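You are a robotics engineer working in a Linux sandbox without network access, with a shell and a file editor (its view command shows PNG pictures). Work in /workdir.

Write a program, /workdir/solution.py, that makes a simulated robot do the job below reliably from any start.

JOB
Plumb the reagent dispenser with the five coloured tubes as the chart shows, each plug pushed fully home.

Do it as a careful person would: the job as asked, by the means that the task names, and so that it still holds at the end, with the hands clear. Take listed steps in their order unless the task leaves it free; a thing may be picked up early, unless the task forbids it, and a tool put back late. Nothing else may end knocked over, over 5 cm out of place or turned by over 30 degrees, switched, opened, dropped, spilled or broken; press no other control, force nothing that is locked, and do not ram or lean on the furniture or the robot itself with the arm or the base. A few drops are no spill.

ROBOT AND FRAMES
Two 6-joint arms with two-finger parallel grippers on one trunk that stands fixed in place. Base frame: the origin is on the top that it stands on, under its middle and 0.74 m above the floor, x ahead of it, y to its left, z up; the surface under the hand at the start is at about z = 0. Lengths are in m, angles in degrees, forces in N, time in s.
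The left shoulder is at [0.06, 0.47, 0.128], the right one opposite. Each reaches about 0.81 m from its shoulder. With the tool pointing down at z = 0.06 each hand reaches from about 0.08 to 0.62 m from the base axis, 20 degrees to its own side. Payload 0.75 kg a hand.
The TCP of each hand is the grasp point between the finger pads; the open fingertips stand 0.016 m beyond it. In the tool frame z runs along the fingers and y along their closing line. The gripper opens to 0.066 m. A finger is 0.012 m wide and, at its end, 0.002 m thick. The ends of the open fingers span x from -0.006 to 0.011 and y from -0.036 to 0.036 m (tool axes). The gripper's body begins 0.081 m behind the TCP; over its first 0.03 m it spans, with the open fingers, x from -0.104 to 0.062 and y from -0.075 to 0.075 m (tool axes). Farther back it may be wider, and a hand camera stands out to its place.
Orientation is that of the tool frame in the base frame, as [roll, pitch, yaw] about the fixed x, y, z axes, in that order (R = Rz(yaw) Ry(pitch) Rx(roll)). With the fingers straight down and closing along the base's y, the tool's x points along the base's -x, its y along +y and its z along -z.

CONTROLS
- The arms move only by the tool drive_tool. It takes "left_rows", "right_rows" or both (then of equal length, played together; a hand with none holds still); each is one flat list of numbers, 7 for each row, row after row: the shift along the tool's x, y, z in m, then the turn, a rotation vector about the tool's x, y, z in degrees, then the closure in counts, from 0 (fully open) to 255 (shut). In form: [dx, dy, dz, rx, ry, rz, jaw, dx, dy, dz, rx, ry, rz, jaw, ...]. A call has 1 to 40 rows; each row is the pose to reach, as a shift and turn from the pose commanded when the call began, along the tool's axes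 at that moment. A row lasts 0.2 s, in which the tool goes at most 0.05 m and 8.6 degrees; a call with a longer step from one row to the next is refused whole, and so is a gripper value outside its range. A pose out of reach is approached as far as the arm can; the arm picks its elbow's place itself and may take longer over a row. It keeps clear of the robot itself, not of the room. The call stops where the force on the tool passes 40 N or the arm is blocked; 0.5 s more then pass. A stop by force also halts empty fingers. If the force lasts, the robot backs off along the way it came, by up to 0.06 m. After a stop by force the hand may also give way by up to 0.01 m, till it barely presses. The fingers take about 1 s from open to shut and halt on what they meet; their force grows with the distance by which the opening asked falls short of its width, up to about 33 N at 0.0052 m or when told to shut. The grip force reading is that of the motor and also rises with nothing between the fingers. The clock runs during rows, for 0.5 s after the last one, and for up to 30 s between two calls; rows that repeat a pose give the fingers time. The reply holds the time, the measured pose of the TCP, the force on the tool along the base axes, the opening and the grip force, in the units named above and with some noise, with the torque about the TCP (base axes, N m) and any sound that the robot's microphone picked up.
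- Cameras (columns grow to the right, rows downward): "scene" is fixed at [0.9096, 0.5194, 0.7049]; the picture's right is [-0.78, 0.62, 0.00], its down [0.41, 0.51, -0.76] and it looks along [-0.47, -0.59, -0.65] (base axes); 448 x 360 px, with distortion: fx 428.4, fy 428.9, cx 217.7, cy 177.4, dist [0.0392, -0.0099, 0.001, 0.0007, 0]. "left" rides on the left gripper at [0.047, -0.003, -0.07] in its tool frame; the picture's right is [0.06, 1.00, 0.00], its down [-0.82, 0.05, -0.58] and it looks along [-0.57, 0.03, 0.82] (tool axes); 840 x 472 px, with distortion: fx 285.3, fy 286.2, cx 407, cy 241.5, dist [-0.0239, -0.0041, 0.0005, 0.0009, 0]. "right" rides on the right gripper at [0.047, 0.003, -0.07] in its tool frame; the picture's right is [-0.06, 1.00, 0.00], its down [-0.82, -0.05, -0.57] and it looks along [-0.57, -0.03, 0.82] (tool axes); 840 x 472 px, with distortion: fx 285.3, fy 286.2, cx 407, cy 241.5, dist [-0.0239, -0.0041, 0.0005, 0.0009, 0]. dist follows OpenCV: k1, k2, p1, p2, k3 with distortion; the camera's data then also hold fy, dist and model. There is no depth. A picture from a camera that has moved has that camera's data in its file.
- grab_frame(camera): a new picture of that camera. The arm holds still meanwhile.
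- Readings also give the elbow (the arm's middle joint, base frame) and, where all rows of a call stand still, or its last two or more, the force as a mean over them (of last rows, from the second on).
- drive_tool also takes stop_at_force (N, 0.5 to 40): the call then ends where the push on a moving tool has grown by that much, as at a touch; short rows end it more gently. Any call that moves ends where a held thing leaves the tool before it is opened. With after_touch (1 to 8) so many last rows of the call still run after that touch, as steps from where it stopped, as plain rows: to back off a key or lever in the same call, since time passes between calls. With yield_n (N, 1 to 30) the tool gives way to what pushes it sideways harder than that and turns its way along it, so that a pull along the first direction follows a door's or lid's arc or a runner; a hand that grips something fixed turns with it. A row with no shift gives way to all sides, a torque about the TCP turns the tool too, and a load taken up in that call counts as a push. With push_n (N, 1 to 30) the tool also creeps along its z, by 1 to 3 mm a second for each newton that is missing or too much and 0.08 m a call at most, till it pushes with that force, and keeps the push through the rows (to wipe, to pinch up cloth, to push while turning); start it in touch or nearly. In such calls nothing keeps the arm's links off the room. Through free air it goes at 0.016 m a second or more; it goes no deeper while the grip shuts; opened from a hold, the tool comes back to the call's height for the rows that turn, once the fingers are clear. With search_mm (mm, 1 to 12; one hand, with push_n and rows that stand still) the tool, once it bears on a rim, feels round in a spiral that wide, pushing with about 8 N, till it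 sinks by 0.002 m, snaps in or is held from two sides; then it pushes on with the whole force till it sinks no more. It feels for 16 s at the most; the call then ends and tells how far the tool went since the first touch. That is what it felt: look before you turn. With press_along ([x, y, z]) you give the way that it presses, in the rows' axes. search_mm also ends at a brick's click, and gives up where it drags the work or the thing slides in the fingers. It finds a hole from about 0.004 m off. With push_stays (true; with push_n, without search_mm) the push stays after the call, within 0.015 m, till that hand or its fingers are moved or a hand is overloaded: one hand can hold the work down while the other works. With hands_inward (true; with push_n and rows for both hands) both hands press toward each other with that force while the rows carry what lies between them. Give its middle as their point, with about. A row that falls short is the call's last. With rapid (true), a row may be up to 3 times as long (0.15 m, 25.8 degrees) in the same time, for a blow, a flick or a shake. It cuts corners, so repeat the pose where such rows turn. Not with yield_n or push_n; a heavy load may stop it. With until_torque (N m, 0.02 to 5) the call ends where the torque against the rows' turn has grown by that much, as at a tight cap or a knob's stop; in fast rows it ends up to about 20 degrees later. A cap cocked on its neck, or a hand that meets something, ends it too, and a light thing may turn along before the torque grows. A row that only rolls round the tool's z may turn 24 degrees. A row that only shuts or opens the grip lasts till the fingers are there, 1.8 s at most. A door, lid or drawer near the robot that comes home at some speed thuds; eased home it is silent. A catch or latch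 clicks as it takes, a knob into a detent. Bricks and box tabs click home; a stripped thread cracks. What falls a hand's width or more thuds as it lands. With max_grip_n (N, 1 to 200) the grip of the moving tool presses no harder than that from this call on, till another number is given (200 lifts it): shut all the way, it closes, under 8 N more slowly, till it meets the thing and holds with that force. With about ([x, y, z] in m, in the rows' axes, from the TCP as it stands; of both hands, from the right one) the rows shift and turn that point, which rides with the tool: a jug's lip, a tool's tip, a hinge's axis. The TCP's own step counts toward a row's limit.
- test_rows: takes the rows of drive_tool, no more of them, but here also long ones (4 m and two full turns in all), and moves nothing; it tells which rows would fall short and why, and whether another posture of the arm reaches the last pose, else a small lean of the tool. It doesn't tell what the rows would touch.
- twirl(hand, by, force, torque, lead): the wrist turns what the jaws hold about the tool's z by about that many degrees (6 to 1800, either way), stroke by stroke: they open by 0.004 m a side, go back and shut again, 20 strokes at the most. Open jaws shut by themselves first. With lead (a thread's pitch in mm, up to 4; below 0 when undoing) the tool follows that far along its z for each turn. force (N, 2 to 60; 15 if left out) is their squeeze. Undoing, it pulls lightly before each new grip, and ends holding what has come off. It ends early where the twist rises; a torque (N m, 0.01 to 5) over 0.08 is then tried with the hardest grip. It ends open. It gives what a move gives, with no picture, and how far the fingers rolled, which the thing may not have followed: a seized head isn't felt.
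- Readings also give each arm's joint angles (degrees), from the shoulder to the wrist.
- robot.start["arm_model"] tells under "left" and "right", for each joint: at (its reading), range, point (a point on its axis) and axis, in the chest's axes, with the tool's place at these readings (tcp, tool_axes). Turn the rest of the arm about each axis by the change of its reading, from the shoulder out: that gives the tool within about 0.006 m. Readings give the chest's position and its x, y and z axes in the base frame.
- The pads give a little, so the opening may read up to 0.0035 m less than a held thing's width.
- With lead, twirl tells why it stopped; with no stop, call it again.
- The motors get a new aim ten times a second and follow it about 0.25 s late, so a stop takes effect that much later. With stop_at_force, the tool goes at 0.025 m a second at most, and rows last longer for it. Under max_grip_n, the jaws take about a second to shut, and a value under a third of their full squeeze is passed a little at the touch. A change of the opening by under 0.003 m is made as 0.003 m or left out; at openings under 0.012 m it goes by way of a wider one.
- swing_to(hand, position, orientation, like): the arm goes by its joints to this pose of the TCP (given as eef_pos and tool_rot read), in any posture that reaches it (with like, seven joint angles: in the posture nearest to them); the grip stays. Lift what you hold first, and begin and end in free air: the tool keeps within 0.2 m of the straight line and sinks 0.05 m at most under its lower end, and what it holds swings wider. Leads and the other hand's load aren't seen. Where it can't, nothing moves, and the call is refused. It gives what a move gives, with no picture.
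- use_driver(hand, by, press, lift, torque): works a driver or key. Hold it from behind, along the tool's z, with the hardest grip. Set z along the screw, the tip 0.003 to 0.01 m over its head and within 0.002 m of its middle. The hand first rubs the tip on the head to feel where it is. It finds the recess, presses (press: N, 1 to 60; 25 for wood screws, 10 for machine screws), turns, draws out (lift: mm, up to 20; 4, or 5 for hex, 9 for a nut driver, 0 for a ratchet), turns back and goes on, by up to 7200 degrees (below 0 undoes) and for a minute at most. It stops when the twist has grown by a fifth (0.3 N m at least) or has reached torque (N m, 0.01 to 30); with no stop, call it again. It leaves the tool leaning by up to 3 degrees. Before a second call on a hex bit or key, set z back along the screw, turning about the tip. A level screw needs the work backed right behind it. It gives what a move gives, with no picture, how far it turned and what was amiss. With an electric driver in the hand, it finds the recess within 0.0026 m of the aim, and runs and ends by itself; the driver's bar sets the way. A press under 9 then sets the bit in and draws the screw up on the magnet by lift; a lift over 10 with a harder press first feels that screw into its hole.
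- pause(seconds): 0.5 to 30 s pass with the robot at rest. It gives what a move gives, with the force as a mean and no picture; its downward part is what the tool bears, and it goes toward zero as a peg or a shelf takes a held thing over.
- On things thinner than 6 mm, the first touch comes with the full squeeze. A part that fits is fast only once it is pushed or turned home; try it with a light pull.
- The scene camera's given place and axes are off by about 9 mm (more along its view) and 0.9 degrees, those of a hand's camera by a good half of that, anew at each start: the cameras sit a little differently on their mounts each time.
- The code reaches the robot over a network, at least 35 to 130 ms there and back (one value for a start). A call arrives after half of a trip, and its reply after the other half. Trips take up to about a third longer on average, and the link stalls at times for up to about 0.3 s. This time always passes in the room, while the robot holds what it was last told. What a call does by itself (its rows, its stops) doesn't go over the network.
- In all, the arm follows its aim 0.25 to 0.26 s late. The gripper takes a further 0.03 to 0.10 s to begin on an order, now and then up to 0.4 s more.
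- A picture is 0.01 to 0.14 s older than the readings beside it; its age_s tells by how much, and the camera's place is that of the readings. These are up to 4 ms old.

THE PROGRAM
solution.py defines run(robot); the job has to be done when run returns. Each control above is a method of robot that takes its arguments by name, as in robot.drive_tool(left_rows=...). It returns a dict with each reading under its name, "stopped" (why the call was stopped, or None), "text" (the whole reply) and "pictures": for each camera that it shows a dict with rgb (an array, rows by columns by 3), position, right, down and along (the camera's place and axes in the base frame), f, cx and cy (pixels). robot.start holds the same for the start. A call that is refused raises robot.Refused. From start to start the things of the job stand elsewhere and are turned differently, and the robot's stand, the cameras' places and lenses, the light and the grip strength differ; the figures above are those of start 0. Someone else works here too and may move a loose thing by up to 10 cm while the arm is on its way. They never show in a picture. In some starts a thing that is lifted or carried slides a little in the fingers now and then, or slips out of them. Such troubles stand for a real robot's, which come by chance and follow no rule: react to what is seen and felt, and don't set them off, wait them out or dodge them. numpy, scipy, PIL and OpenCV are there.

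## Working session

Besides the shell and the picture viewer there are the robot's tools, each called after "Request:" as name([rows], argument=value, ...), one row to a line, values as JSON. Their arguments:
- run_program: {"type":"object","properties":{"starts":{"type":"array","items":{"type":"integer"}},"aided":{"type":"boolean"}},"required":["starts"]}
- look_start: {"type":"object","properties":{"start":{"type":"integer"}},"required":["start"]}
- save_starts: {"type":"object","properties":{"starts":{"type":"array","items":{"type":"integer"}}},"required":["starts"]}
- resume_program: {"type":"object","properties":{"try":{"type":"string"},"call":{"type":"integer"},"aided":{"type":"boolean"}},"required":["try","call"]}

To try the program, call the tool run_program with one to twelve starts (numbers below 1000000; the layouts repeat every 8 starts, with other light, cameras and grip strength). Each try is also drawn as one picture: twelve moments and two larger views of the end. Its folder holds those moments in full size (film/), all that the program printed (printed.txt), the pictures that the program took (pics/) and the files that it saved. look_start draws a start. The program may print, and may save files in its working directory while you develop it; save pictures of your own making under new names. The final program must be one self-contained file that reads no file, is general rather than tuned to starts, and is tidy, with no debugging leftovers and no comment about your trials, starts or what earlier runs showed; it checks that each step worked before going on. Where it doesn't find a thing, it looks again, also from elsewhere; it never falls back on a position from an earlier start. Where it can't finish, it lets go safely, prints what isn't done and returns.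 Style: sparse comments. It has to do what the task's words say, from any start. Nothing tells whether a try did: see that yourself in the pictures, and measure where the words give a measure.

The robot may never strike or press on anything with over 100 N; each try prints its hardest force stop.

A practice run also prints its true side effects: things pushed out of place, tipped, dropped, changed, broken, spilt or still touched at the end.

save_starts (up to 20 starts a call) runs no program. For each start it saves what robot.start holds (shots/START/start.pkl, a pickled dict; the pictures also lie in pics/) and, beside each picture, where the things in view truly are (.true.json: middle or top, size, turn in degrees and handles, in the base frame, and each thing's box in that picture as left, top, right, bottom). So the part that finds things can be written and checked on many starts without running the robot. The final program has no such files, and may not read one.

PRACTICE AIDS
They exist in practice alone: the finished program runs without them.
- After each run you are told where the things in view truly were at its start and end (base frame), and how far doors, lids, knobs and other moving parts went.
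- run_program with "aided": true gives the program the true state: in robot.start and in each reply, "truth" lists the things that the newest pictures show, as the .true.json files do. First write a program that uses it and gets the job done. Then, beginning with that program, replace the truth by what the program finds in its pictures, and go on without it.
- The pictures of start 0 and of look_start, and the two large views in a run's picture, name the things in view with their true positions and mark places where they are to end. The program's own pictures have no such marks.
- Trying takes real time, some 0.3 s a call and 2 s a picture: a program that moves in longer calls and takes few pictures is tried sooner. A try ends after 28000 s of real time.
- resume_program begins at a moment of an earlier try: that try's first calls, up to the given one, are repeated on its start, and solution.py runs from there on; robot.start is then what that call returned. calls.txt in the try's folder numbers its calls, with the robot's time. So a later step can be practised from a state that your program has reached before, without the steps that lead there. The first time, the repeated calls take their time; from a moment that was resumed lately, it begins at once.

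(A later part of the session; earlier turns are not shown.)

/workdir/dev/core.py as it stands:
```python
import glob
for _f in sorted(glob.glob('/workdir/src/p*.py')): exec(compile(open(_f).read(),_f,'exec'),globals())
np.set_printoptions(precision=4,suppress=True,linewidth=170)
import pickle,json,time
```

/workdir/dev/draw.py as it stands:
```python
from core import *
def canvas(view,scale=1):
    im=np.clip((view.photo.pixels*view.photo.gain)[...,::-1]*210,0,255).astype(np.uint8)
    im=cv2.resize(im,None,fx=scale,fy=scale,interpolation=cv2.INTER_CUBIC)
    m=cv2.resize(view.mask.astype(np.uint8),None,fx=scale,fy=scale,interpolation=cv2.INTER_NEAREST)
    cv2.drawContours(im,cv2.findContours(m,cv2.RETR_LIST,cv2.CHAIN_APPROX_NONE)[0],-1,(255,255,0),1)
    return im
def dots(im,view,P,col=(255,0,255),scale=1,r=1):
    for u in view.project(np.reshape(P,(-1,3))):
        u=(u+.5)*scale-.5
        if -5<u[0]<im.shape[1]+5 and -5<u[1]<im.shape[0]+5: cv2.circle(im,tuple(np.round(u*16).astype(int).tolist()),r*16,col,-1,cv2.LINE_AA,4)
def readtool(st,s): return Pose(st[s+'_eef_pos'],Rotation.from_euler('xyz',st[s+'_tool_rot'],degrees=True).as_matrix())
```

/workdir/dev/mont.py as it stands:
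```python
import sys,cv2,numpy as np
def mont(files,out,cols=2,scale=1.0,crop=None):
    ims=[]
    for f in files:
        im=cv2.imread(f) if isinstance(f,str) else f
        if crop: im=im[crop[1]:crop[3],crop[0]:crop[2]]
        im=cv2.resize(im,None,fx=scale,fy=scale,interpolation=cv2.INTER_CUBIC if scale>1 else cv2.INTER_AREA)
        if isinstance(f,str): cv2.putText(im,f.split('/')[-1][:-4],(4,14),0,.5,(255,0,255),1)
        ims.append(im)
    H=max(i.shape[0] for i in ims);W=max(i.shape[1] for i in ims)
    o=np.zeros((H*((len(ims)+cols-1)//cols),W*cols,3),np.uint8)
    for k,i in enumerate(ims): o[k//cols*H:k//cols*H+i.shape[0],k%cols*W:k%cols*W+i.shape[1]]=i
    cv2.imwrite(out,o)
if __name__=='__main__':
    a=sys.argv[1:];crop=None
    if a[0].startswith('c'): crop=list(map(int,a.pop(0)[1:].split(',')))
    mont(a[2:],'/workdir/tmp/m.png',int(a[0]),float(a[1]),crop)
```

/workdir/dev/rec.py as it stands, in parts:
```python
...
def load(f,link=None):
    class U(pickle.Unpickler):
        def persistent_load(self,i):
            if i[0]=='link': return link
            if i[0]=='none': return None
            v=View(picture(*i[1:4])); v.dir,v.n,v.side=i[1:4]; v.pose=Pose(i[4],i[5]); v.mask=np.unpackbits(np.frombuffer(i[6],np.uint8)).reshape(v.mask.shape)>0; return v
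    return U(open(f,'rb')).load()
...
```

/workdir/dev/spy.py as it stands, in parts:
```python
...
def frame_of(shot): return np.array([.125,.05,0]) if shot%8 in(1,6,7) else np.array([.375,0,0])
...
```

```bash
cd /workdir; cat src/p7_survey.py; cat dev/spy.py dev/full.py dev/r1.py stub.sh build.py; ls runs | tail -20; df -h . | tail -1
```

```text
# ---------------------------------------------------------------- getting to know the bench

HOME, CLEARLY_HOME = 0.002, 0.0014


class Survey:
    """Finds the dispenser, the chart and the tubes, and calibrates the arms on the way."""

    def __init__(self, link, room):
        self.link, self.room, self.views, self.decoys = link, room, [], {}

    @staticmethod
    def parked(arm):
        return arm.nominal.solve(Pose((0.36, 0.44 if arm.side == "left" else -0.44, 0.26), ry(170)))

    def park(self, arm):
        if np.abs(self.parked(arm) - arm.q).max() > 5:
            self.room.go({arm: self.parked(arm)}, drags=(0.0005, 0.0015, 1.0))

    def view(self, arm, postures):
        """A picture from the first of the postures that the arm can get to, or None."""
        for q in postures[:4]:
            with contextlib.suppress(Trouble):
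                self.room.go({arm: q}, drags=(0.0005,))
                arm.grip(FULL_GAP)
                return arm.look()
        return None

    def make_way(self, arm):
        """Parks the other arm, if it can."""
        with contextlib.suppress(Trouble):
            self.park(self.room.other(arm))

    @staticmethod
    def new_postures(arm, postures, eyes=None):
        """The postures, first those that are far from these eyes, or else from the arm's earlier sightings."""
        if eyes is None:
            novelty = cdist(postures, [q for q, _, _ in arm.sightings]).min(1) / 60
        else:
            novelty = cdist((arm.chain.tool(postures) @ arm.mount).p, eyes + [9 * UP]).min(1) / 0.15
        return postures[np.argsort(-np.minimum(novelty, 1), kind="stable")]

    def first_sight(self, arm):
        """Looks for the dispenser, first where the arm believes it to be."""
        side = 0.08 if arm.side == "left" else -0.12
        elsewhere = [self.room.base.out((x, y + side, 0.06)) for y in (0, -side) for x in (0.25, 0.4, 0.12)]
        for target in [np.array([0, side, 0.06]), np.array([0.02, 0, 0.06])] + elsewhere:
            postures = self.room.viewpoints(arm, target, (0.27, 0.34), (60, 90), count=3000)
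            view = self.view(arm, postures[np.abs(arm.chain.tool(postures).R[:, 1, 1]) > 0.85])
            if view is None:
                continue
            base = arm.chain.shoulder @ arm.nominal.shoulder.inverse()
            frame, score = find_dispenser(view.at(base.inverse() @ view.pose))
            if score > 12:
                arm.stand_in(frame)
                view.pose = arm.tool @ arm.mount
                if arm.sight(view):
                    return
                arm.stand_in(base.inverse())
        raise Trouble("the dispenser was not found")

    def calibrate(self, arm):
        self.first_sight(arm)
        side = 1 if arm.side == "left" else -1
        for x, y in itertools.islice(itertools.cycle(((0, 0), (0.03, 0.15), (0.08, 0.04), (0.08, 0.14))), 10):
            target = np.array([x, side * y - 0.03, 0.12 if side * y < -0.06 and x < 0.05 else 0.065])
            view = self.view(arm, self.new_postures(arm, self.room.viewpoints(arm, target, (0.24, 0.32), (60, 90))))
            if view is not None and arm.sight(view):
                self.views.append(view)
            if len(arm.sightings) >= 5:
                return
        raise Trouble("the dispenser could not be seen well enough")

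    def study_chart(self, arm, scene):
        """Finds the chart and returns what it says."""
        views = list(self.views)
        frame, score = find_chart(views + [scene], Pose((-0.25, 0.05, 0)), 0.25)
        for attempt in range(8):
            target = frame.out(on_chart([self.room.random.uniform(-0.1, 0.1) if attempt else -0.03], [0.17]))[0]
            if score < 12 and attempt % 2:
                target = np.array([-0.25, self.room.random.uniform(-0.15, 0.2), 0.15])
            if attempt in (3, 6):
                arm = self.room.other(arm)
                self.make_way(arm)
            far = 0.12 - target[0]
            postures = self.room.viewpoints(arm, target, (far, far + 0.15), (10, 60), (130, 230), 6000)
            view = self.view(arm, self.new_postures(arm, postures, [view.pose.p for view in views[len(self.views):]]))
            if view is None:
                continue
            views.append(view)
            frame, score = find_chart(views, Pose((-0.25, 0.05, 0)), 0.25)
            wanted = read_chart(views, frame)
            if wanted:
                self.room.chart = [part.placed(frame) for part in CHART]
                for colour, swatch in zip(COLOURS, frame.out(on_chart([KEY_ACROSS] * len(KEY_UP), KEY_UP))):
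                    caps = [mouth(port) - 0.013 * UP for port in wanted[colour] if port.startswith("bottle")]
                    self.decoys[colour] = [(swatch, 0.025)] + [(cap, CAP_RADIUS) for cap in caps]
                return wanted
        raise Trouble("the chart could not be read")

    def begin(self):
        """Returns the two ports of each colour."""
        left, right = self.room.arms
        frame, _ = find_dispenser(View(self.link.robot.start["pictures"]["scene"]))
        for arm in self.room.arms:
            arm.stand_in(frame)
        for arm in self.room.arms:
            self.park(arm)
        scene = self.link.picture("scene")
        frame, _ = find_dispenser(scene)
        for arm in self.room.arms:
            arm.stand_in(frame)
        self.calibrate(left)
        self.park(left)
        right.stand_in(self.room.base.inverse())
        self.calibrate(right)
        return self.study_chart(right, scene.at(self.room.base @ scene.pose))

    def find_tubes(self):
        """Returns the plugs of each colour, and the pairs of colours of which the first had better be taken before the second."""
        g = grid(x=np.arange(0.08, 0.23, 0.03), y=np.arange(-0.42, 0.37, 0.03))
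        views = self.views + list(self.cover(lambda: np.c_[g["x"], g["y"], 0 * g["x"]], self.views, (55, 90), 0.07))
        plugs, self.views = {colour: self.plugs_in(views, colour) for colour in COLOURS}, []
        votes = collections.Counter(pair for view in views for pair, count in crossings(view, self.room.screens()).items() if count >= 5)
        outermost = {colour: max([0] + [plug.frame.p[0] for plug in found]) for colour, found in plugs.items()}
        return plugs, [(a, b) for a, b in votes if votes[a, b] > 1 and (votes[b, a] < 2 or outermost[a] > outermost[b])]

    def plugs_in(self, views, colour):
        seated = [(seat_frame(port, 0).p, 0.012) for port, fitted in self.room.plugged.items() if fitted == colour]
        return find_plugs(views, colour, self.room.on_bench, self.room.screens(), self.decoys[colour] + seated)[:2]

    def look_at(self, target, earlier):
        """A picture of the target by the nearer arm, from elsewhere than the earlier views; None if there's no way."""
        for arm in sorted(self.room.arms, key=lambda a: norm(a.chain.shoulder.p - target)):
            self.make_way(arm)
            postures = self.room.viewpoints(arm, target, (0.22, 0.32), (50, 90), count=2500)
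            view = self.view(arm, self.new_postures(arm, postures, [view.pose.p for view in earlier]))
            if view is not None:
                return view
        return None

    def search(self, colour, guess):
        """Looks over the bench, first around the guess; yields the loose plugs of the colour as the pictures come."""
        spots = [np.array([x, y, 0.01]) for x in (0.14, -0.06) for y in (-0.33, -0.11, 0.11, 0.33)]
        views = []
        for target in [guess, guess] + sorted(spots, key=lambda spot: norm(spot - guess)):
            view = self.look_at(target, views)
            if view is not None:
                views = self.views = views[-2:] + [view]
                if len(views) > 1:
                    yield self.plugs_in(views, colour)

    def litter(self, places):
        """The share of the table around each place that was covered with tubes at the last search."""
        g = grid(x=np.arange(-30, 31, 2), y=np.arange(-30, 31, 2), z=(3,))
        points = places[:, None] * [1, 1, 0] + 0.001 * np.c_[g["x"], g["y"], g["z"]]
        shares = [np.zeros(len(places))]
        for view in self.views:
            uv = view.project(points)
            shares.append(np.mean(view.shows(uv) & np.any([sample(view.layer(colour), uv) > 0.5 for colour in COLOURS], 0), 1))
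        return np.max(shares, 0)

    def best_view(self, targets, distances, steepness, gain, least):
        """A picture of one of the targets for which `gain` is greatest; None if that stays under `least`."""
        options = []
        for arm, target in itertools.product(self.room.arms, targets):
            postures = self.room.viewpoints(arm, target, distances, steepness, count=4000)
            other = self.room.other(arm)
            effort = np.abs(other.q - self.parked(other)).max() / 1000
            options += [(gain(arm.outlook(q)) / (1 + effort + np.abs(q - arm.q).max() / 1000), arm, q) for q in postures[::len(postures) // 40 + 1]]
        for _, arm, q in sorted((option for option in options if option[0] > least), key=lambda option: -option[0])[:4]:
            self.make_way(arm)
            view = self.view(arm, [q])
            if view is not None:
                return view
        return None

    def cover(self, spots, earlier, steepness, least):
        """Yields pictures that, with the earlier ones, show from several sides the places that `spots` gives."""
        views, screens = list(earlier), self.room.screens()
        for _ in range(8):
            points = spots()
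            points = points[self.room.random.permutation(len(points))[:300]]
            if len(points) < 30:
                return
            sights = [(in_sight(view, points, screens), unit(points - view.pose.p)) for view in views]
            need = 0.55 ** sum((seen for seen, _ in sights), np.zeros(len(points)))

            def gain(view):
                rays = unit(points - view.pose.p)
                fresh = np.min([need] + [need * np.where(seen, norm(np.cross(rays, old)) / 0.6, 1) for seen, old in sights], 0)
                return np.mean(fresh * in_sight(view, points, [RACK]))

            view = self.best_view([np.average(points, 0, need), *points[np.argsort(-need)[:2]]], (0.24, 0.36), steepness, gain, least)
            if view is None:
                return
            views.append(view)
            yield view

    def trace(self):
        """Looks at the fitted tubes, to learn where they run."""
        thicket = self.room.thicket
        for view in self.cover(lambda: np.vstack([np.zeros((0, 3)), *thicket.cells.values()]), [], (20, 90), 0.14):
            thicket.carve(view, self.room.screens())

    def gauge(self):
        """How high each plug stands in its port, seen from close by and low down; None for those that can't be seen so."""
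        readings, eyes, screens = {port: [] for port in self.room.plugged}, collections.defaultdict(list), self.room.screens()

        def worth(view, port):
            middle = seat_frame(port, 0).p
            toward = view.pose.p - middle
            front = middle + 0.012 * unit(toward * [1, 1, 0]) + np.array([[-0.008], [0.008]]) * UP
            new = all(angle(toward, eye - middle) > 20 for eye in eyes[port])
            plain = self.room.thicket.distance(np.linspace(middle + 0.035 * unit(toward), view.pose.p, 15)).min() > 0.003
            return new * in_sight(view, front, screens, 0.2).all() * (angle(toward, UP) > 58) * (1.3 - 2 * norm(toward) - 0.6 * (not plain))

        tries = collections.Counter()
        while pending := [port for port, heights in readings.items() if tries[port] < 4 and len(heights) < 3 and not 0 < len(heights) == sum(h < CLEARLY_HOME for h in heights)]:
            tries[pending[0]] += 1
            view = self.best_view([seat_frame(pending[0], 0).p], (0.12, 0.19), (0, 30),
                                  lambda outlook: worth(outlook, pending[0]) and sum(worth(outlook, port) for port in pending), 0.1)
            for port in [port for port in pending if view is not None and worth(view, port)]:
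                eyes[port].append(view.pose.p)
                height = standing_height(view.at(sight_port(view, port, self.room.plugged, []).frame), port, self.room.plugged[port])
                readings[port].append(np.inf if height is None else height)
        return {port: np.median(heights) if heights else None for port, heights in readings.items()}
from rec import *
import re
VERB=[1]
def truth(job,col):
    return [((np.array(t['centre'])-Rec.F).round(3).tolist(),t['yaw'],t['tilt']) for t in job.link.readings.get('truth',[]) if t['name']==col+' plug']
def true_lean(arm):
    T=[t for t in truth(Rec.job,arm.held.colour) if norm(t[0]-arm.tool.out(PAD))<.03]
    if not T: return ''
    leans=np.arange(-180,180,1.); err=np.abs(angle(ry(leans)[...,2]@arm.tool.R.T,-UP)-T[0][2])
    return '/'.join(f'{leans[i]:.0f}' for i in range(360) if err[i]<=err[i-1] and err[i]<err[(i+1)%360])
def P_(*a,**k): print(*a,**k,file=Rec.log,flush=True)
def spy():
    Rec.ims=[]; Rec.log=open('log.txt','w'); Rec.presses=[]
    if hasattr(Job,'_spied'): return
    Job._spied=1
    f0=core.follow_plug; i0=Job.inspect; s0=Job.spot_hanging; l0=Job.locate; p0=core.sight_port; h0=core.standing_height; pr0=Arm.press; a0=Job.advance
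    def follow_plug(plug,view):
        r=f0(plug,view)
        if r is None: Rec.ims.append(label(crop(view,plug.frame.p,[plug.frame],100,2),f'lost {view.n}')); return r
        P_(' follow',view.n,(plug.frame.step_to(r.frame)*D6).round(1),'tilt',round(angle(r.axis,-UP))); return r
    ra0=core.fit_held
    def fit_held(*a): f=ra0(*a); Rec.shares.append(f'{Plug(0,f.frame).lean:.0f}/{f.match:.2f}'); return f
    core.fit_held=fit_held; Rec.shares=[]
    sc0=Planner.schedule
    def schedule(self,wanted,plugs,stacked): r=sc0(self,wanted,plugs,stacked); P_('stacked',stacked,[(c,{a.side[0]:p for a,p in ps.items()}) for c,ps in r]); return r
    Planner.schedule=schedule
    def inspect(arm):
        Rec.shares=[]; h=arm.held.frame; v=i0(arm); g=arm.grasp; P_(' held',arm.side[0],v.n,'gap',arm.gap,'pad',(g.out(PAD)*1e3).round(1),'lean',angle(g.R[:,2],UP).round(1),'chg',round(norm(h.p-arm.held.frame.p)*1e3,1),angle(h.R[:,2],arm.held.axis).round(1),*Rec.shares,'T',true_lean(arm))
        return v
    def spot(self,tube,c,place,near):
        p,cord=s0(self,tube,c,place,near); o=self.room.other(c); H=o.tool@o.held.frame; port=tube.ports[c]; w=self.planner.grasps_for(c,p,port,tube.partner(port),cord=cord,near=near)
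        P_(' hanging want',place.round(3),'at',p.frame.p.round(3),'held',o.side[0],H.p.round(3),H.R[:,2].round(2),'tilt',round(angle(p.axis,-UP)),'cost',w and round(w[0][0],1),'lean',w and round(angle(w[0][2].R[:,2],UP)),'clear',w and round(self.room.free(c,c.chain.solve(w[0][1]@w[0][2]),[cord],gap=.036)*1e3))
        return p,cord
    def sight_port(view,port,plugged,screens):
        f=p0(view,port,plugged,screens); Rec.last=(view,f,screens,plugged); return f
    def locate(self,arm,port):
        fix=l0(self,arm,port); v,f,sc,pl=Rec.last; P=fix@arm.tool@arm.held.frame; tip=P.out(NOSE.z[1]*UP)-mouth(port); d=level(heading(f.frame.R[:,2]))
        P_(' port',port,'hd',round(heading(P.R[:,2]-fix.R@arm.tool.R[:,2])),'fix',(v.pose.step_to(f.frame)*D6).round(1),f.found,round(f.share,2),'tip',(np.array([tip@d,tip@np.cross(UP,d),tip[2]])*1e3).round(1),'tilt',angle(P.R[:,2],-UP).round(1))
        w=v.at(f.frame); im=canvas(w,3)
        for g in dispenser_edges(w.pose.p,pl,[s.placed(fix) for s in sc]): dots(im,w,g.points,(0,255,0),3)
        for g in plug_edges(P.into(w.pose.p),arm.held.colour,True): dots(im,w,P.out(g.points),(255,0,255),3)
        u=(w.project(mouth(port)+.008*UP)*3).astype(int).clip(0,[2500,1400]); Rec.ims.append(label(cv2.copyMakeBorder(im,300,300,300,300,0)[u[1]+100:u[1]+500,u[0]+100:u[0]+500][::-1,::-1].copy(),f'{port} {v.n}'))
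        return fix
    def standing_height(view,port,colour):
        r=h0(view,port,colour); s=seat_frame(port,0).p; tr=[round((t[0][2]-s[2])*1e3,1) for t in truth(Rec.job,colour) if norm(t[0]-s)<.012]
        P_(' home',port,view.n,r and round(r*1e3,1),'true',[float(x) for x in tr],f'd{norm(s-view.pose.p)*100:.0f} e{90-angle(view.pose.p-s,UP):.0f}'); Rec.homes.append(r and round(r*1e3,1))
        if r is None or r>.0015: Rec.ims.append(label(crop(view,mouth(port),[seat_frame(port,0)],100,2)[::-1,::-1].copy(),f'home {view.n}'))
        return r
    def press(self,pose,force):
        n=len(self.link.heard); pr0(self,pose,force); P=self.tool@self.held.frame; port=min(PORTS,key=lambda p:abs(PORTS[p][0]-P.p[1])); P_(f' [{force}N',round((P.p[2]-seat_frame(port,0).p[2])*1e3,1),self.link.heard[n+7:]+']',end='')
        if force==1: Rec.presses.append(port)
    def advance(self,tube,stuck):
        check(self); P_(f'\n## call {Rec.calls} t={self.link.readings["time"]:.0f} cpu={time.process_time()-Rec.t0:.0f}',tube.colour,'seated',self.seated(tube),'held',[a.side[0] for a in self.holders()],'unsure',list(self.unsure),'STUCK'*stuck)
        try: a0(self,tube,stuck)
        except Trouble as e:
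            P_('\n TROUBLE',Rec.calls,e,truth(self,tube.colour),[l.split(', in ')[-1] for l in traceback.format_exc().splitlines() if 'src/p' in l]); print(f'@{Rec.calls}',end=' '); Rec.troubles+=1
            if Rec.troubles>=Rec.most: Rec.cap=0
            raise
    t0=Survey.trace; g0=Survey.gauge; go0=core.follow
    def trace(self):
        n=Rec.pics; c=time.process_time(); t0(self); P_('\n traced',list(range(n+1,Rec.pics+1)),{k:len(v) for k,v in self.room.thicket.cells.items()},'cpu',round(time.process_time()-c))
        Rec.orthos.append(ortho(self.room.thicket.cells)); mont.mont(Rec.orthos[-6:],'o.png',3,.7)
    def gauge(self):
        n=Rec.pics; r=g0(self); P_('\n gauged',Rec.pics-n,{k:v and round(float(v)*1e3,1) for k,v in r.items()}); print('gauge',Rec.pics-n,[v and round(float(v)*1e3,1) for v in r.values()]); return r
    def follow(arms,path,pace=.035):
        room=Rec.job.room; p=dense(np.concatenate([[[a.q for a in arms]],path]),3.)
        for k,a in enumerate(arms):
            b=room.brush(a,p[:,k],0); d=np.sum(b*norm(np.gradient(room.spheres(a,p[:,k])[0],axis=0)))
            if d>1e-4: P_(f' <drag {a.side[0]} c{Rec.calls} {d*1e6:.0f} deepest {b.max()*1e3:.0f}>',end='')
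        go0(arms,path,pace)
        if any(a.aim is None for a in arms): P_(f' <OFF c{Rec.calls}',*[(a.q-path[-1,k]).round(1) for k,a in enumerate(arms)],'>',end='')
    ld0=Job.let_go
    def let_go(arm):
        if arm.held: P=arm.tool@arm.held.frame; P.p[2]<.06 and P_(' laid',arm.side[0],P.p.round(3),round(heading(P.R[:,2])),'dip',round(angle(P.R[:,2],UP)-90))
        ld0(arm)
    Job.let_go=staticmethod(let_go)
    sv0=Job.still_view
    def still_view(self,arm,view,colour):
        n=Rec.pics; v=sv0(self,arm,view,colour); Rec.pics-n>1 and P_(f' <swinging {Rec.pics-n}>',end=''); return v
    Job.still_view=still_view
    d0=core.drive
    def drive(arms,aims):
        try: d0(arms,aims)
        except Trouble as e: P_(f' <DRIVE c{Rec.calls} {e}>',end=''); print(f'<c{Rec.calls} {e}>',end=' '); raise
    core.drive=drive
    j0=Job.__init__
    def init(self,robot): j0(self,robot); Rec.job=self
    Job.__init__=init
    Survey.trace=trace; Survey.gauge=gauge; core.follow=follow; Rec.orthos=[]
    Rec.homes=[]
    core.standing_height=standing_height; Arm.press=press; Job.advance=advance
    core.follow_plug=follow_plug; Job.inspect=staticmethod(inspect); Job.spot_hanging=spot; Job.locate=locate; core.sight_port=sight_port
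def label(im,t): cv2.putText(im,t,(4,24),0,.8,(0,255,255),2); return im
def frame_of(shot): return np.array([.125,.05,0]) if shot%8 in(1,6,7) else np.array([.375,0,0])
def resume(robot,d,n):
    shot=int(d.split('start')[1]); patch(robot,f'/workdir/runs/{d}/start.pkl',n); spy(); link=Link(robot); job=load(f'/workdir/runs/{d}/state{n}.pkl',link); Rec.F=frame_of(shot); Rec.job=job; return upgrade(job,d)
def fresh(robot):
    pickle.dump(dict(robot.start),open('start.pkl','wb')); patch(robot); spy(); Rec.F=frame_of(int(os.getcwd().split('start')[1]))
def finish(cols=6,s=.6):
    if Rec.ims: mont.mont(Rec.ims[-30:],'m.png',cols,s)
    import collections; import resource; print('MB',resource.getrusage(resource.RUSAGE_SELF).ru_maxrss//1000,'calls',Rec.calls,'cpu',round(time.process_time()-Rec.t0),'pecks',list(collections.Counter(Rec.presses).values()),'homes',[float(h) if h is not None else h for h in Rec.homes])
class Dummy:
    def __init__(s,r): s.readings=r; s.heard=''
def off(d,n):
    d=glob.glob(f'/workdir/runs/{d}*')[0]; r=pickle.load(open(f'{d}/read{n}.pkl','rb')); return upgrade(load(f'{d}/state{n}.pkl',Dummy(r)),os.path.basename(d))
def check(job):
    fv=[a.finger_views for a in job.arms]; job.room.thicket.field=None
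    for a in job.arms: a.finger_views=[None]*4
    save(job); pickle.dump({k:v for k,v in job.link.readings.items() if k!='pictures'},open(f'read{Rec.calls}.pkl','wb'))
    for a,f in zip(job.arms,fv): a.finger_views=f
def brief(r,a):
    s=a.side; return f"t={r['time']} stop={r['stopped']} F={r[s+'_wrist_force']} w={r[s+'_width']} "+' '.join(l for l in r['text'].split('\n') if not l.startswith(('left','right','chest','time')))

def upgrade(job,d):
    if not hasattr(job.room,'thicket'):
        job.room.thicket=Thicket(); L=pickle.load(open(f'/workdir/runs/{d}/looks.pkl','rb'))
        for a in job.arms: a.wide_view=oldview(f'/workdir/runs/{d}',[e['n'] for e in L if e['side']==a.side and e['gap']>.06][0])
        for t in job.tubes: t.between_tails=t.length-.07
    for t in job.tubes: t.regrips=getattr(t,'regrips',0)
    if not hasattr(job.survey,'decoys'): job.survey.decoys={t.colour:[(job.survey.swatches[COLOURS.index(t.colour)],.025)]+[(mouth(p)-.013*UP,CAP_RADIUS) for p in t.ports.values() if p.startswith('bottle')] for t in job.tubes}
    return job
BGR={'red':(0,0,255),'yellow':(0,200,220),'blue':(255,60,0),'green':(0,160,0),'orange':(0,120,255)}
def ortho(clouds,arms=()):
    im=np.full((2*340,760,3),255,np.uint8)
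    def px(p,k): return (int(400+p[1]*1000),int(170+p[0]*1000)) if k==0 else (int(400+p[1]*1000),int(670-p[2]*1000))
    for k in (0,1):
        for b in (PLATE,VALVE,PUMP,RACK,NOZZLE_HEAD): cv2.rectangle(im,px(b.lo,k),px(b.hi,k),(160,160,160),1)
        for port in PORTS: cv2.circle(im,px(mouth(port),k),8,(100,100,100),1)
        for c,P in clouds.items():
            for p in P: cv2.circle(im,px(p,k),2,BGR[c],-1)
        for C,R in arms:
            for p,r in zip(C,R): cv2.circle(im,px(p,k),int(r*1000),(200,0,200),1)
    return im
from spy import *
def run(robot):
    fresh(robot)
    try: core.run(robot)
    except Exception: print('CAP' if Rec.calls>=Rec.cap else traceback.format_exc()[-900:])
    finish()
from spy import *
def run(robot):
    print(robot.start['text'])
    ims=[cv2.resize(robot.grab_frame(camera=c)['pictures'][c]['rgb'][...,::-1],None,fx=s,fy=s) for c,s in (('scene',1.9),('left',1))]
    mont.mont(ims,'m.png',2,.8)
printf "import sys\nsys.path.insert(0,'/workdir/dev')\nfrom ${1:-full} import run\n" > /workdir/solution.py
import glob
s=''.join(open(f).read() for f in sorted(glob.glob('/workdir/src/p*.py')))
open('/workdir/solution.py','w').write(s)
034_start32
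035_start41
035_start42
035_start43
035_start44
035_start45
035_start46
035_start47
036_start46
037_start44
038_start48
038_start49
038_start50
038_start51
038_start52
038_start54
038_start55
039_start48
040_start48
040_start49
/dev/vda        252G  6.4G   75G   8% /
```

```bash
cd /workdir/dev; cat ../runs/040_start49/log.txt | cut -c1-260 | tail -40; cat rec.py | head -80; cat k11.py
```

```text
stacked [] [('orange', {'l': 'nozzle', 'r': 'pump OUT'}), ('blue', {'l': 'valve 1', 'r': 'bottle C'}), ('red', {'l': 'valve 2', 'r': 'bottle A'}), ('green', {'l': 'pump IN', 'r': 'valve OUT'}), ('yellow', {'l': 'valve 3', 'r': 'bottle B'})]

## call 31 t=58 cpu=26 orange seated [] held [] unsure [] 
 follow 16 [-1.   1.1  2.2  4.  -0.8  0.5] tilt 90
 follow 17 [ 0.  -0.3 -0.  -0.  -0.  -0.1] tilt 90
 held r 18 gap 0.0149 pad [ 1.1 -0.1 -2.3] lean 53.1 chg 2.4 0.4 53/0.58 T -127/53

## call 47 t=93 cpu=28 orange seated [] held ['r'] unsure [] 
 hanging want [0.14 0.12 0.07] at [0.113 0.124 0.069] held r [0.139 0.144 0.354] [0.01 0.38 0.92] tilt 14 cost 0.8 lean 53 clear 16
 follow 22 [-1.1 -2.1 -1.   5.7 -1.4 10.4] tilt 14
 follow 23 [ 0.2  0.1  0.6  1.8 -0.6  1.8] tilt 14
 follow 24 [ 0.4  0.4 -0.  -2.7  0.8 -0. ] tilt 14
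 held l 25 gap 0.0149 pad [-3.   0.2 -0.1] lean 53.7 chg 0.7 0.8 54/0.59 T 53
 held r 26 gap 0.0149 pad [ 0.7 -0.  -2.3] lean 53.5 chg 0.4 1.0 55/0.54 T 52/98

## call 68 t=122 cpu=31 orange seated [] held ['l', 'r'] unsure [] 
 held l 27 gap 0.0149 pad [-2.2  0.1 -0.3] lean 54.2 chg 0.9 0.6 54/0.56 T 52/56
 port nozzle hd 45 fix [ 1.3  0.2  0.2  0.2  0.1 -0.3] 22 0.43 tip [-1.1  1.5  4.8] tilt 0.8
 [1N 9.9 ] [4N 9.7 ] [7N 9.7 ] [1N 9.9 ] [4N 9.8 ] [7N 9.7 ] [1N 9.4 ] [4N 9.4 ] [7N 9.1 ] held l 28 gap 0.0149 pad [-1.8  0.1  0.3] lean 54.8 chg 0.7 0.8 57/0.52 T 48/60
 port nozzle hd 46 fix [ 1.1  0.5  0.6  0.2  0.1 -0.2] 26 0.49 tip [-1.  -0.4  5.4] tilt 1.1
 [1N 9.8 ] [4N 9.6 ] [7N 9.6 ] [1N 9.7 ] [4N 9.5 ] [7N 9.4 ] [1N 9.1 ] [4N 8.9 ] [7N 8.9 ] held l 29 gap 0.0149 pad [-1.1  0.3  0.6] lean 57.9 chg 0.8 3.0 62/0.47 T 45/65
 port nozzle hd 45 fix [ 1.2  0.4  0.6  0.1  0.  -0.2] 26 0.49 tip [-1.7 -0.4  5.5] tilt 3.3
 [1N 10.3 ] [4N 10.2 ] [1N 10.1 ] [4N 10.1 ] [1N 10.0 ] [4N 10.1 ]
 TROUBLE 118 the bore of nozzle was not found [([-0.003, 0.139, 0.102], -70.0, 1), ([0.001, 0.225, 0.145], -135.0, 7)] ['advance', 'insert', 'find_bore']

## call 118 t=184 cpu=33 orange seated [] held ['l', 'r'] unsure [] 
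 held l 30 gap 0.0149 pad [-2.3  0.1  0.5] lean 62.0 chg 1.1 4.2 64/0.52 T 51/65
 port nozzle hd 45 fix [ 0.7 -0.1 -0.1  0.1 -0.1 -0.2] 27 0.51 tip [-3.6  0.2  4.8] tilt 4.4
 held l 31 gap 0.0149 pad [-1.6  0.1  0.2] lean 64.3 chg 0.7 2.3 66/0.49 T 59/65
 port nozzle hd 45 fix [ 1.  -0.1  0.   0.2  0.1 -0.2] 25 0.47 tip [ 0.3 -0.2  4.6] tilt 2.1
 [1N 10.1 ] [4N 10.0 ] [7N 9.9 ] [1N 10.1 ] [4N 10.0 ] [7N 9.8 ]
"""dev harness: logs looks, saves state at checkpoints"""
from draw import *
import mont,os,traceback,core
D6=np.array([1e3,1e3,1e3,57.3,57.3,57.3])
class Rec:
    cap=1000; troubles=0; most=9; calls=0; looks=[]; t0=time.process_time()
def patch(robot,shot=None,calls=0):
    Rec.calls=calls; Rec.looks=[]; Rec.pics=0
    if shot is not None:
        if robot.start.get('pictures'): open('skip','w')
        z=pickle.load(open(shot,'rb')); pickle.dump(z,open('start.pkl','wb')); robot.start['pictures']=z['pictures']; robot.start['arm_model']=z['arm_model']
    if hasattr(Link,'_call'): return
    Link._call=Link.call; Arm._look=Arm.look
    def call(self,name,**k):
        if Rec.calls>=Rec.cap: raise RuntimeError('cap')
        Rec.calls+=1; Rec.pics+=name=='grab_frame'; return self._call(name,**k)
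    def look(self):
        v=self._look(); v.n=Rec.pics; v.side=self.side
        Rec.looks.append(dict(n=Rec.pics,call=Rec.calls,side=self.side,pose=v.pose,mount=self.mount,gap=self.gap,q=self.q,truth=self.link.readings.get('truth'))); pickle.dump(Rec.looks,open('looks.pkl','wb')); return v
    Link.call=call; Arm.look=look
class P(pickle.Pickler):
    def persistent_id(self,o):
        if isinstance(o,Link): return ('link',)
        if isinstance(o,View): return ('view',getattr(o,'dir',os.getcwd()),getattr(o,'n',None),getattr(o,'side',None),o.pose.p.tolist(),o.pose.R.tolist(),np.packbits(o.mask).tobytes()) if hasattr(o,'n') else ('none',)
def save(obj,name=None): P(open(name or f'state{Rec.calls}.pkl','wb')).dump(obj)
def picture(d,n,side):
    fs=sorted((x for x in glob.glob(d+'/pics/*.png') if '/000_' not in x),key=lambda x:int(os.path.basename(x).split('_')[0]))
    if os.path.exists(d+'/skip'): fs=fs[1:]
    f=fs[n-1][:-4]; assert f.endswith(side),(f,side); j=json.load(open(f+'.json')); j=j.get('camera',j); j['rgb']=cv2.imread(f+'.png')[...,::-1]; return j
def load(f,link=None):
    class U(pickle.Unpickler):
        def persistent_load(self,i):
            if i[0]=='link': return link
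            if i[0]=='none': return None
            v=View(picture(*i[1:4])); v.dir,v.n,v.side=i[1:4]; v.pose=Pose(i[4],i[5]); v.mask=np.unpackbits(np.frombuffer(i[6],np.uint8)).reshape(v.mask.shape)>0; return v
    return U(open(f,'rb')).load()
def oldview(d,n):
    e=[e for e in pickle.load(open(d+'/looks.pkl','rb')) if e['n']==n][0]; v=View(picture(d,n,e['side'])); v.pose=e['pose']; mask_fingers(v,e['mount'],e['gap'],2); v.e=e; return v
def crop(v,P,frames=(),half=90,scale=3):
    im=canvas(v,scale)
    for f in frames: dots(im,v,f.out(np.r_[hexagon(BODY_HALF),hexagon(-BODY_HALF),[[0,0,NOSE.z[1]],[0,0,SLEEVE.z[0]]]]),scale=scale)
    u=(v.project(P)*scale).astype(int).clip(0,[im.shape[1],im.shape[0]]); h=half*scale
    return cv2.copyMakeBorder(im,h,h,h,h,0)[u[1]:u[1]+2*h,u[0]:u[0]+2*h].copy()
import sys
from spy import *
for run in sys.argv[1:]:
  d=glob.glob('/workdir/runs/'+run+'*')[0]; Rec.F=frame_of(int(d.split('start')[1])); txt=open(d+'/log.txt').read()
  for seg in txt.split('## call')[1:]:
    col=seg.split()[3]
    ms=re.findall(r'follow (\d+) \[.*?\] tilt 90',seg)
    if not ms: continue
    v=oldview(d,int(ms[-1])); T=[t for t in v.e['truth'] if t['name']==col+' plug']; tool=v.pose@v.e['mount'].inverse()
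    t=min(T,key=lambda t:norm(np.array(t['centre'])-Rec.F-tool.p)); c=np.array(t['centre'])-Rec.F
    best=None
    for ax in level(np.arange(0,360,10.)):
        p=follow_plug(Plug(col,plug_frame(c,ax)),v) if abs(ax@unit((tool.R[:,0]+tool.R[:,2])*[1,1,0]))>.99 else None
        if p is None: continue
        f=refine_plug([v],col,p.frame,.01,(3,3,1),(4,3,2,2,2),True)
        if best is None or f.match>best[0].match: best=(f,p)
    if best: print(run[-2:],ms[-1],col[0],v.e['side'][0],'true',c.round(3),'flat err',((best[1].frame.p-c)*1e3).round(1),'free err',((best[0].frame.p-c)*1e3).round(1),round(best[0].match,2),'q',v.e['q'].round(),'FAIL' if 'did not close' in seg else '')
```

```bash
cd /workdir/dev; ls ../runs/040_start49 | head -30; cat draw.py | head -40; python - <<'E'
from spy import *
d='/workdir/runs/040_start49'
L=pickle.load(open(d+'/looks.pkl','rb'))
F=frame_of(49)
for e in L:
    if e['n']>=24:
        T=[t for t in e['truth'] if t['name']=='orange plug']
        print(e['n'],e['side'],[( (np.array(t['centre'])-F).round(4).tolist(),t['yaw'],t['tilt']) for t in T])
print([t for t in L[-1]['truth'] if 'plug' not in t['name']])
E
```

```text
calls.txt
film
film.png
log.txt
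looks.pkl
m.png
pics
printed.txt
read118.pkl
read31.pkl
read47.pkl
read68.pkl
solution.py
start.pkl
state118.pkl
state31.pkl
state47.pkl
state68.pkl
from core import *
def canvas(view,scale=1):
    im=np.clip((view.photo.pixels*view.photo.gain)[...,::-1]*210,0,255).astype(np.uint8)
    im=cv2.resize(im,None,fx=scale,fy=scale,interpolation=cv2.INTER_CUBIC)
    m=cv2.resize(view.mask.astype(np.uint8),None,fx=scale,fy=scale,interpolation=cv2.INTER_NEAREST)
    cv2.drawContours(im,cv2.findContours(m,cv2.RETR_LIST,cv2.CHAIN_APPROX_NONE)[0],-1,(255,255,0),1)
    return im
def dots(im,view,P,col=(255,0,255),scale=1,r=1):
    for u in view.project(np.reshape(P,(-1,3))):
        u=(u+.5)*scale-.5
        if -5<u[0]<im.shape[1]+5 and -5<u[1]<im.shape[0]+5: cv2.circle(im,tuple(np.round(u*16).astype(int).tolist()),r*16,col,-1,cv2.LINE_AA,4)
def readtool(st,s): return Pose(st[s+'_eef_pos'],Rotation.from_euler('xyz',st[s+'_tool_rot'],degrees=True).as_matrix())
24 left [([0.138, 0.142, 0.356], -90.0, 157), ([0.112, 0.123, 0.068], -108.0, 14)]
25 left [([0.138, 0.143, 0.355], -90.0, 157), ([0.111, 0.123, 0.068], -108.0, 14)]
26 right [([0.138, 0.143, 0.355], -90.0, 157), ([0.111, 0.123, 0.068], -108.0, 14)]
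27 left [([0.001, 0.139, 0.108], -70.0, 1), ([0.003, 0.222, 0.131], -136.0, 2)]
28 left [([-0.001, 0.138, 0.105], -70.0, 1), ([0.002, 0.224, 0.131], -135.0, 6)]
29 left [([-0.002, 0.138, 0.103], -70.0, 1), ([0.002, 0.224, 0.132], -136.0, 10)]
30 left [([-0.001, 0.139, 0.11], -70.0, 1), ([0.003, 0.225, 0.131], -135.0, 7)]
31 left [([-0.001, 0.14, 0.111], -70.0, 1), ([0.001, 0.223, 0.131], -135.0, 3)]
[{'name': 'red tube', 'centre': [0.206, -0.223, 0.004], 'corners': [[0.172, -0.31, 0.01], [0.195, -0.318, 0.006], [0.245, -0.128, 0.007], [0.216, -0.117, 0.007]], 'top_z': 0.011}, {'name': 'yellow tube', 'centre': [0.262, 0.153, 0.003], 'corners': [[0.227, 0.065, 0.007], [0.26, 0.05, 0.007], [0.287, 0.236, 0.002], [0.26, 0.242, 0.002]], 'top_z': 0.007}, {'name': 'blue tube', 'centre': [0.327, 0.291, 0.003], 'corners': [[0.3, 0.226, 0.007], [0.336, 0.221, 0.007], [0.35, 0.34, 0.002], [0.32, 0.344, 0.002]], 'top_z': 0.007}, {'name': 'green tube', 'centre': [0.268, 0.034, 0.003], 'corners': [[0.211, -0.007, 0.007], [0.246, -0.014, 0.007], [0.312, 0.064, 0.002], [0.297, 0.079, 0.002]], 'top_z': 0.007}, {'name': 'orange tube', 'centre': [0.129, 0.222, 0.203], 'corners': [[0.113, 0.202, 0.216], [0.125, 0.189, 0.13], [0.128, 0.271, 0.174], [0.126, 0.273, 0.15]], 'top_z': 0.257}, {'name': 'tubing chart', 'centre': [-0.169, 0.125, 0.133], 'size': [0.42, 0.193, 0.265], 'yaw': 89.0, 'tilt': 0, 'foot_top_z': [0.0, 0.265]}]
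```

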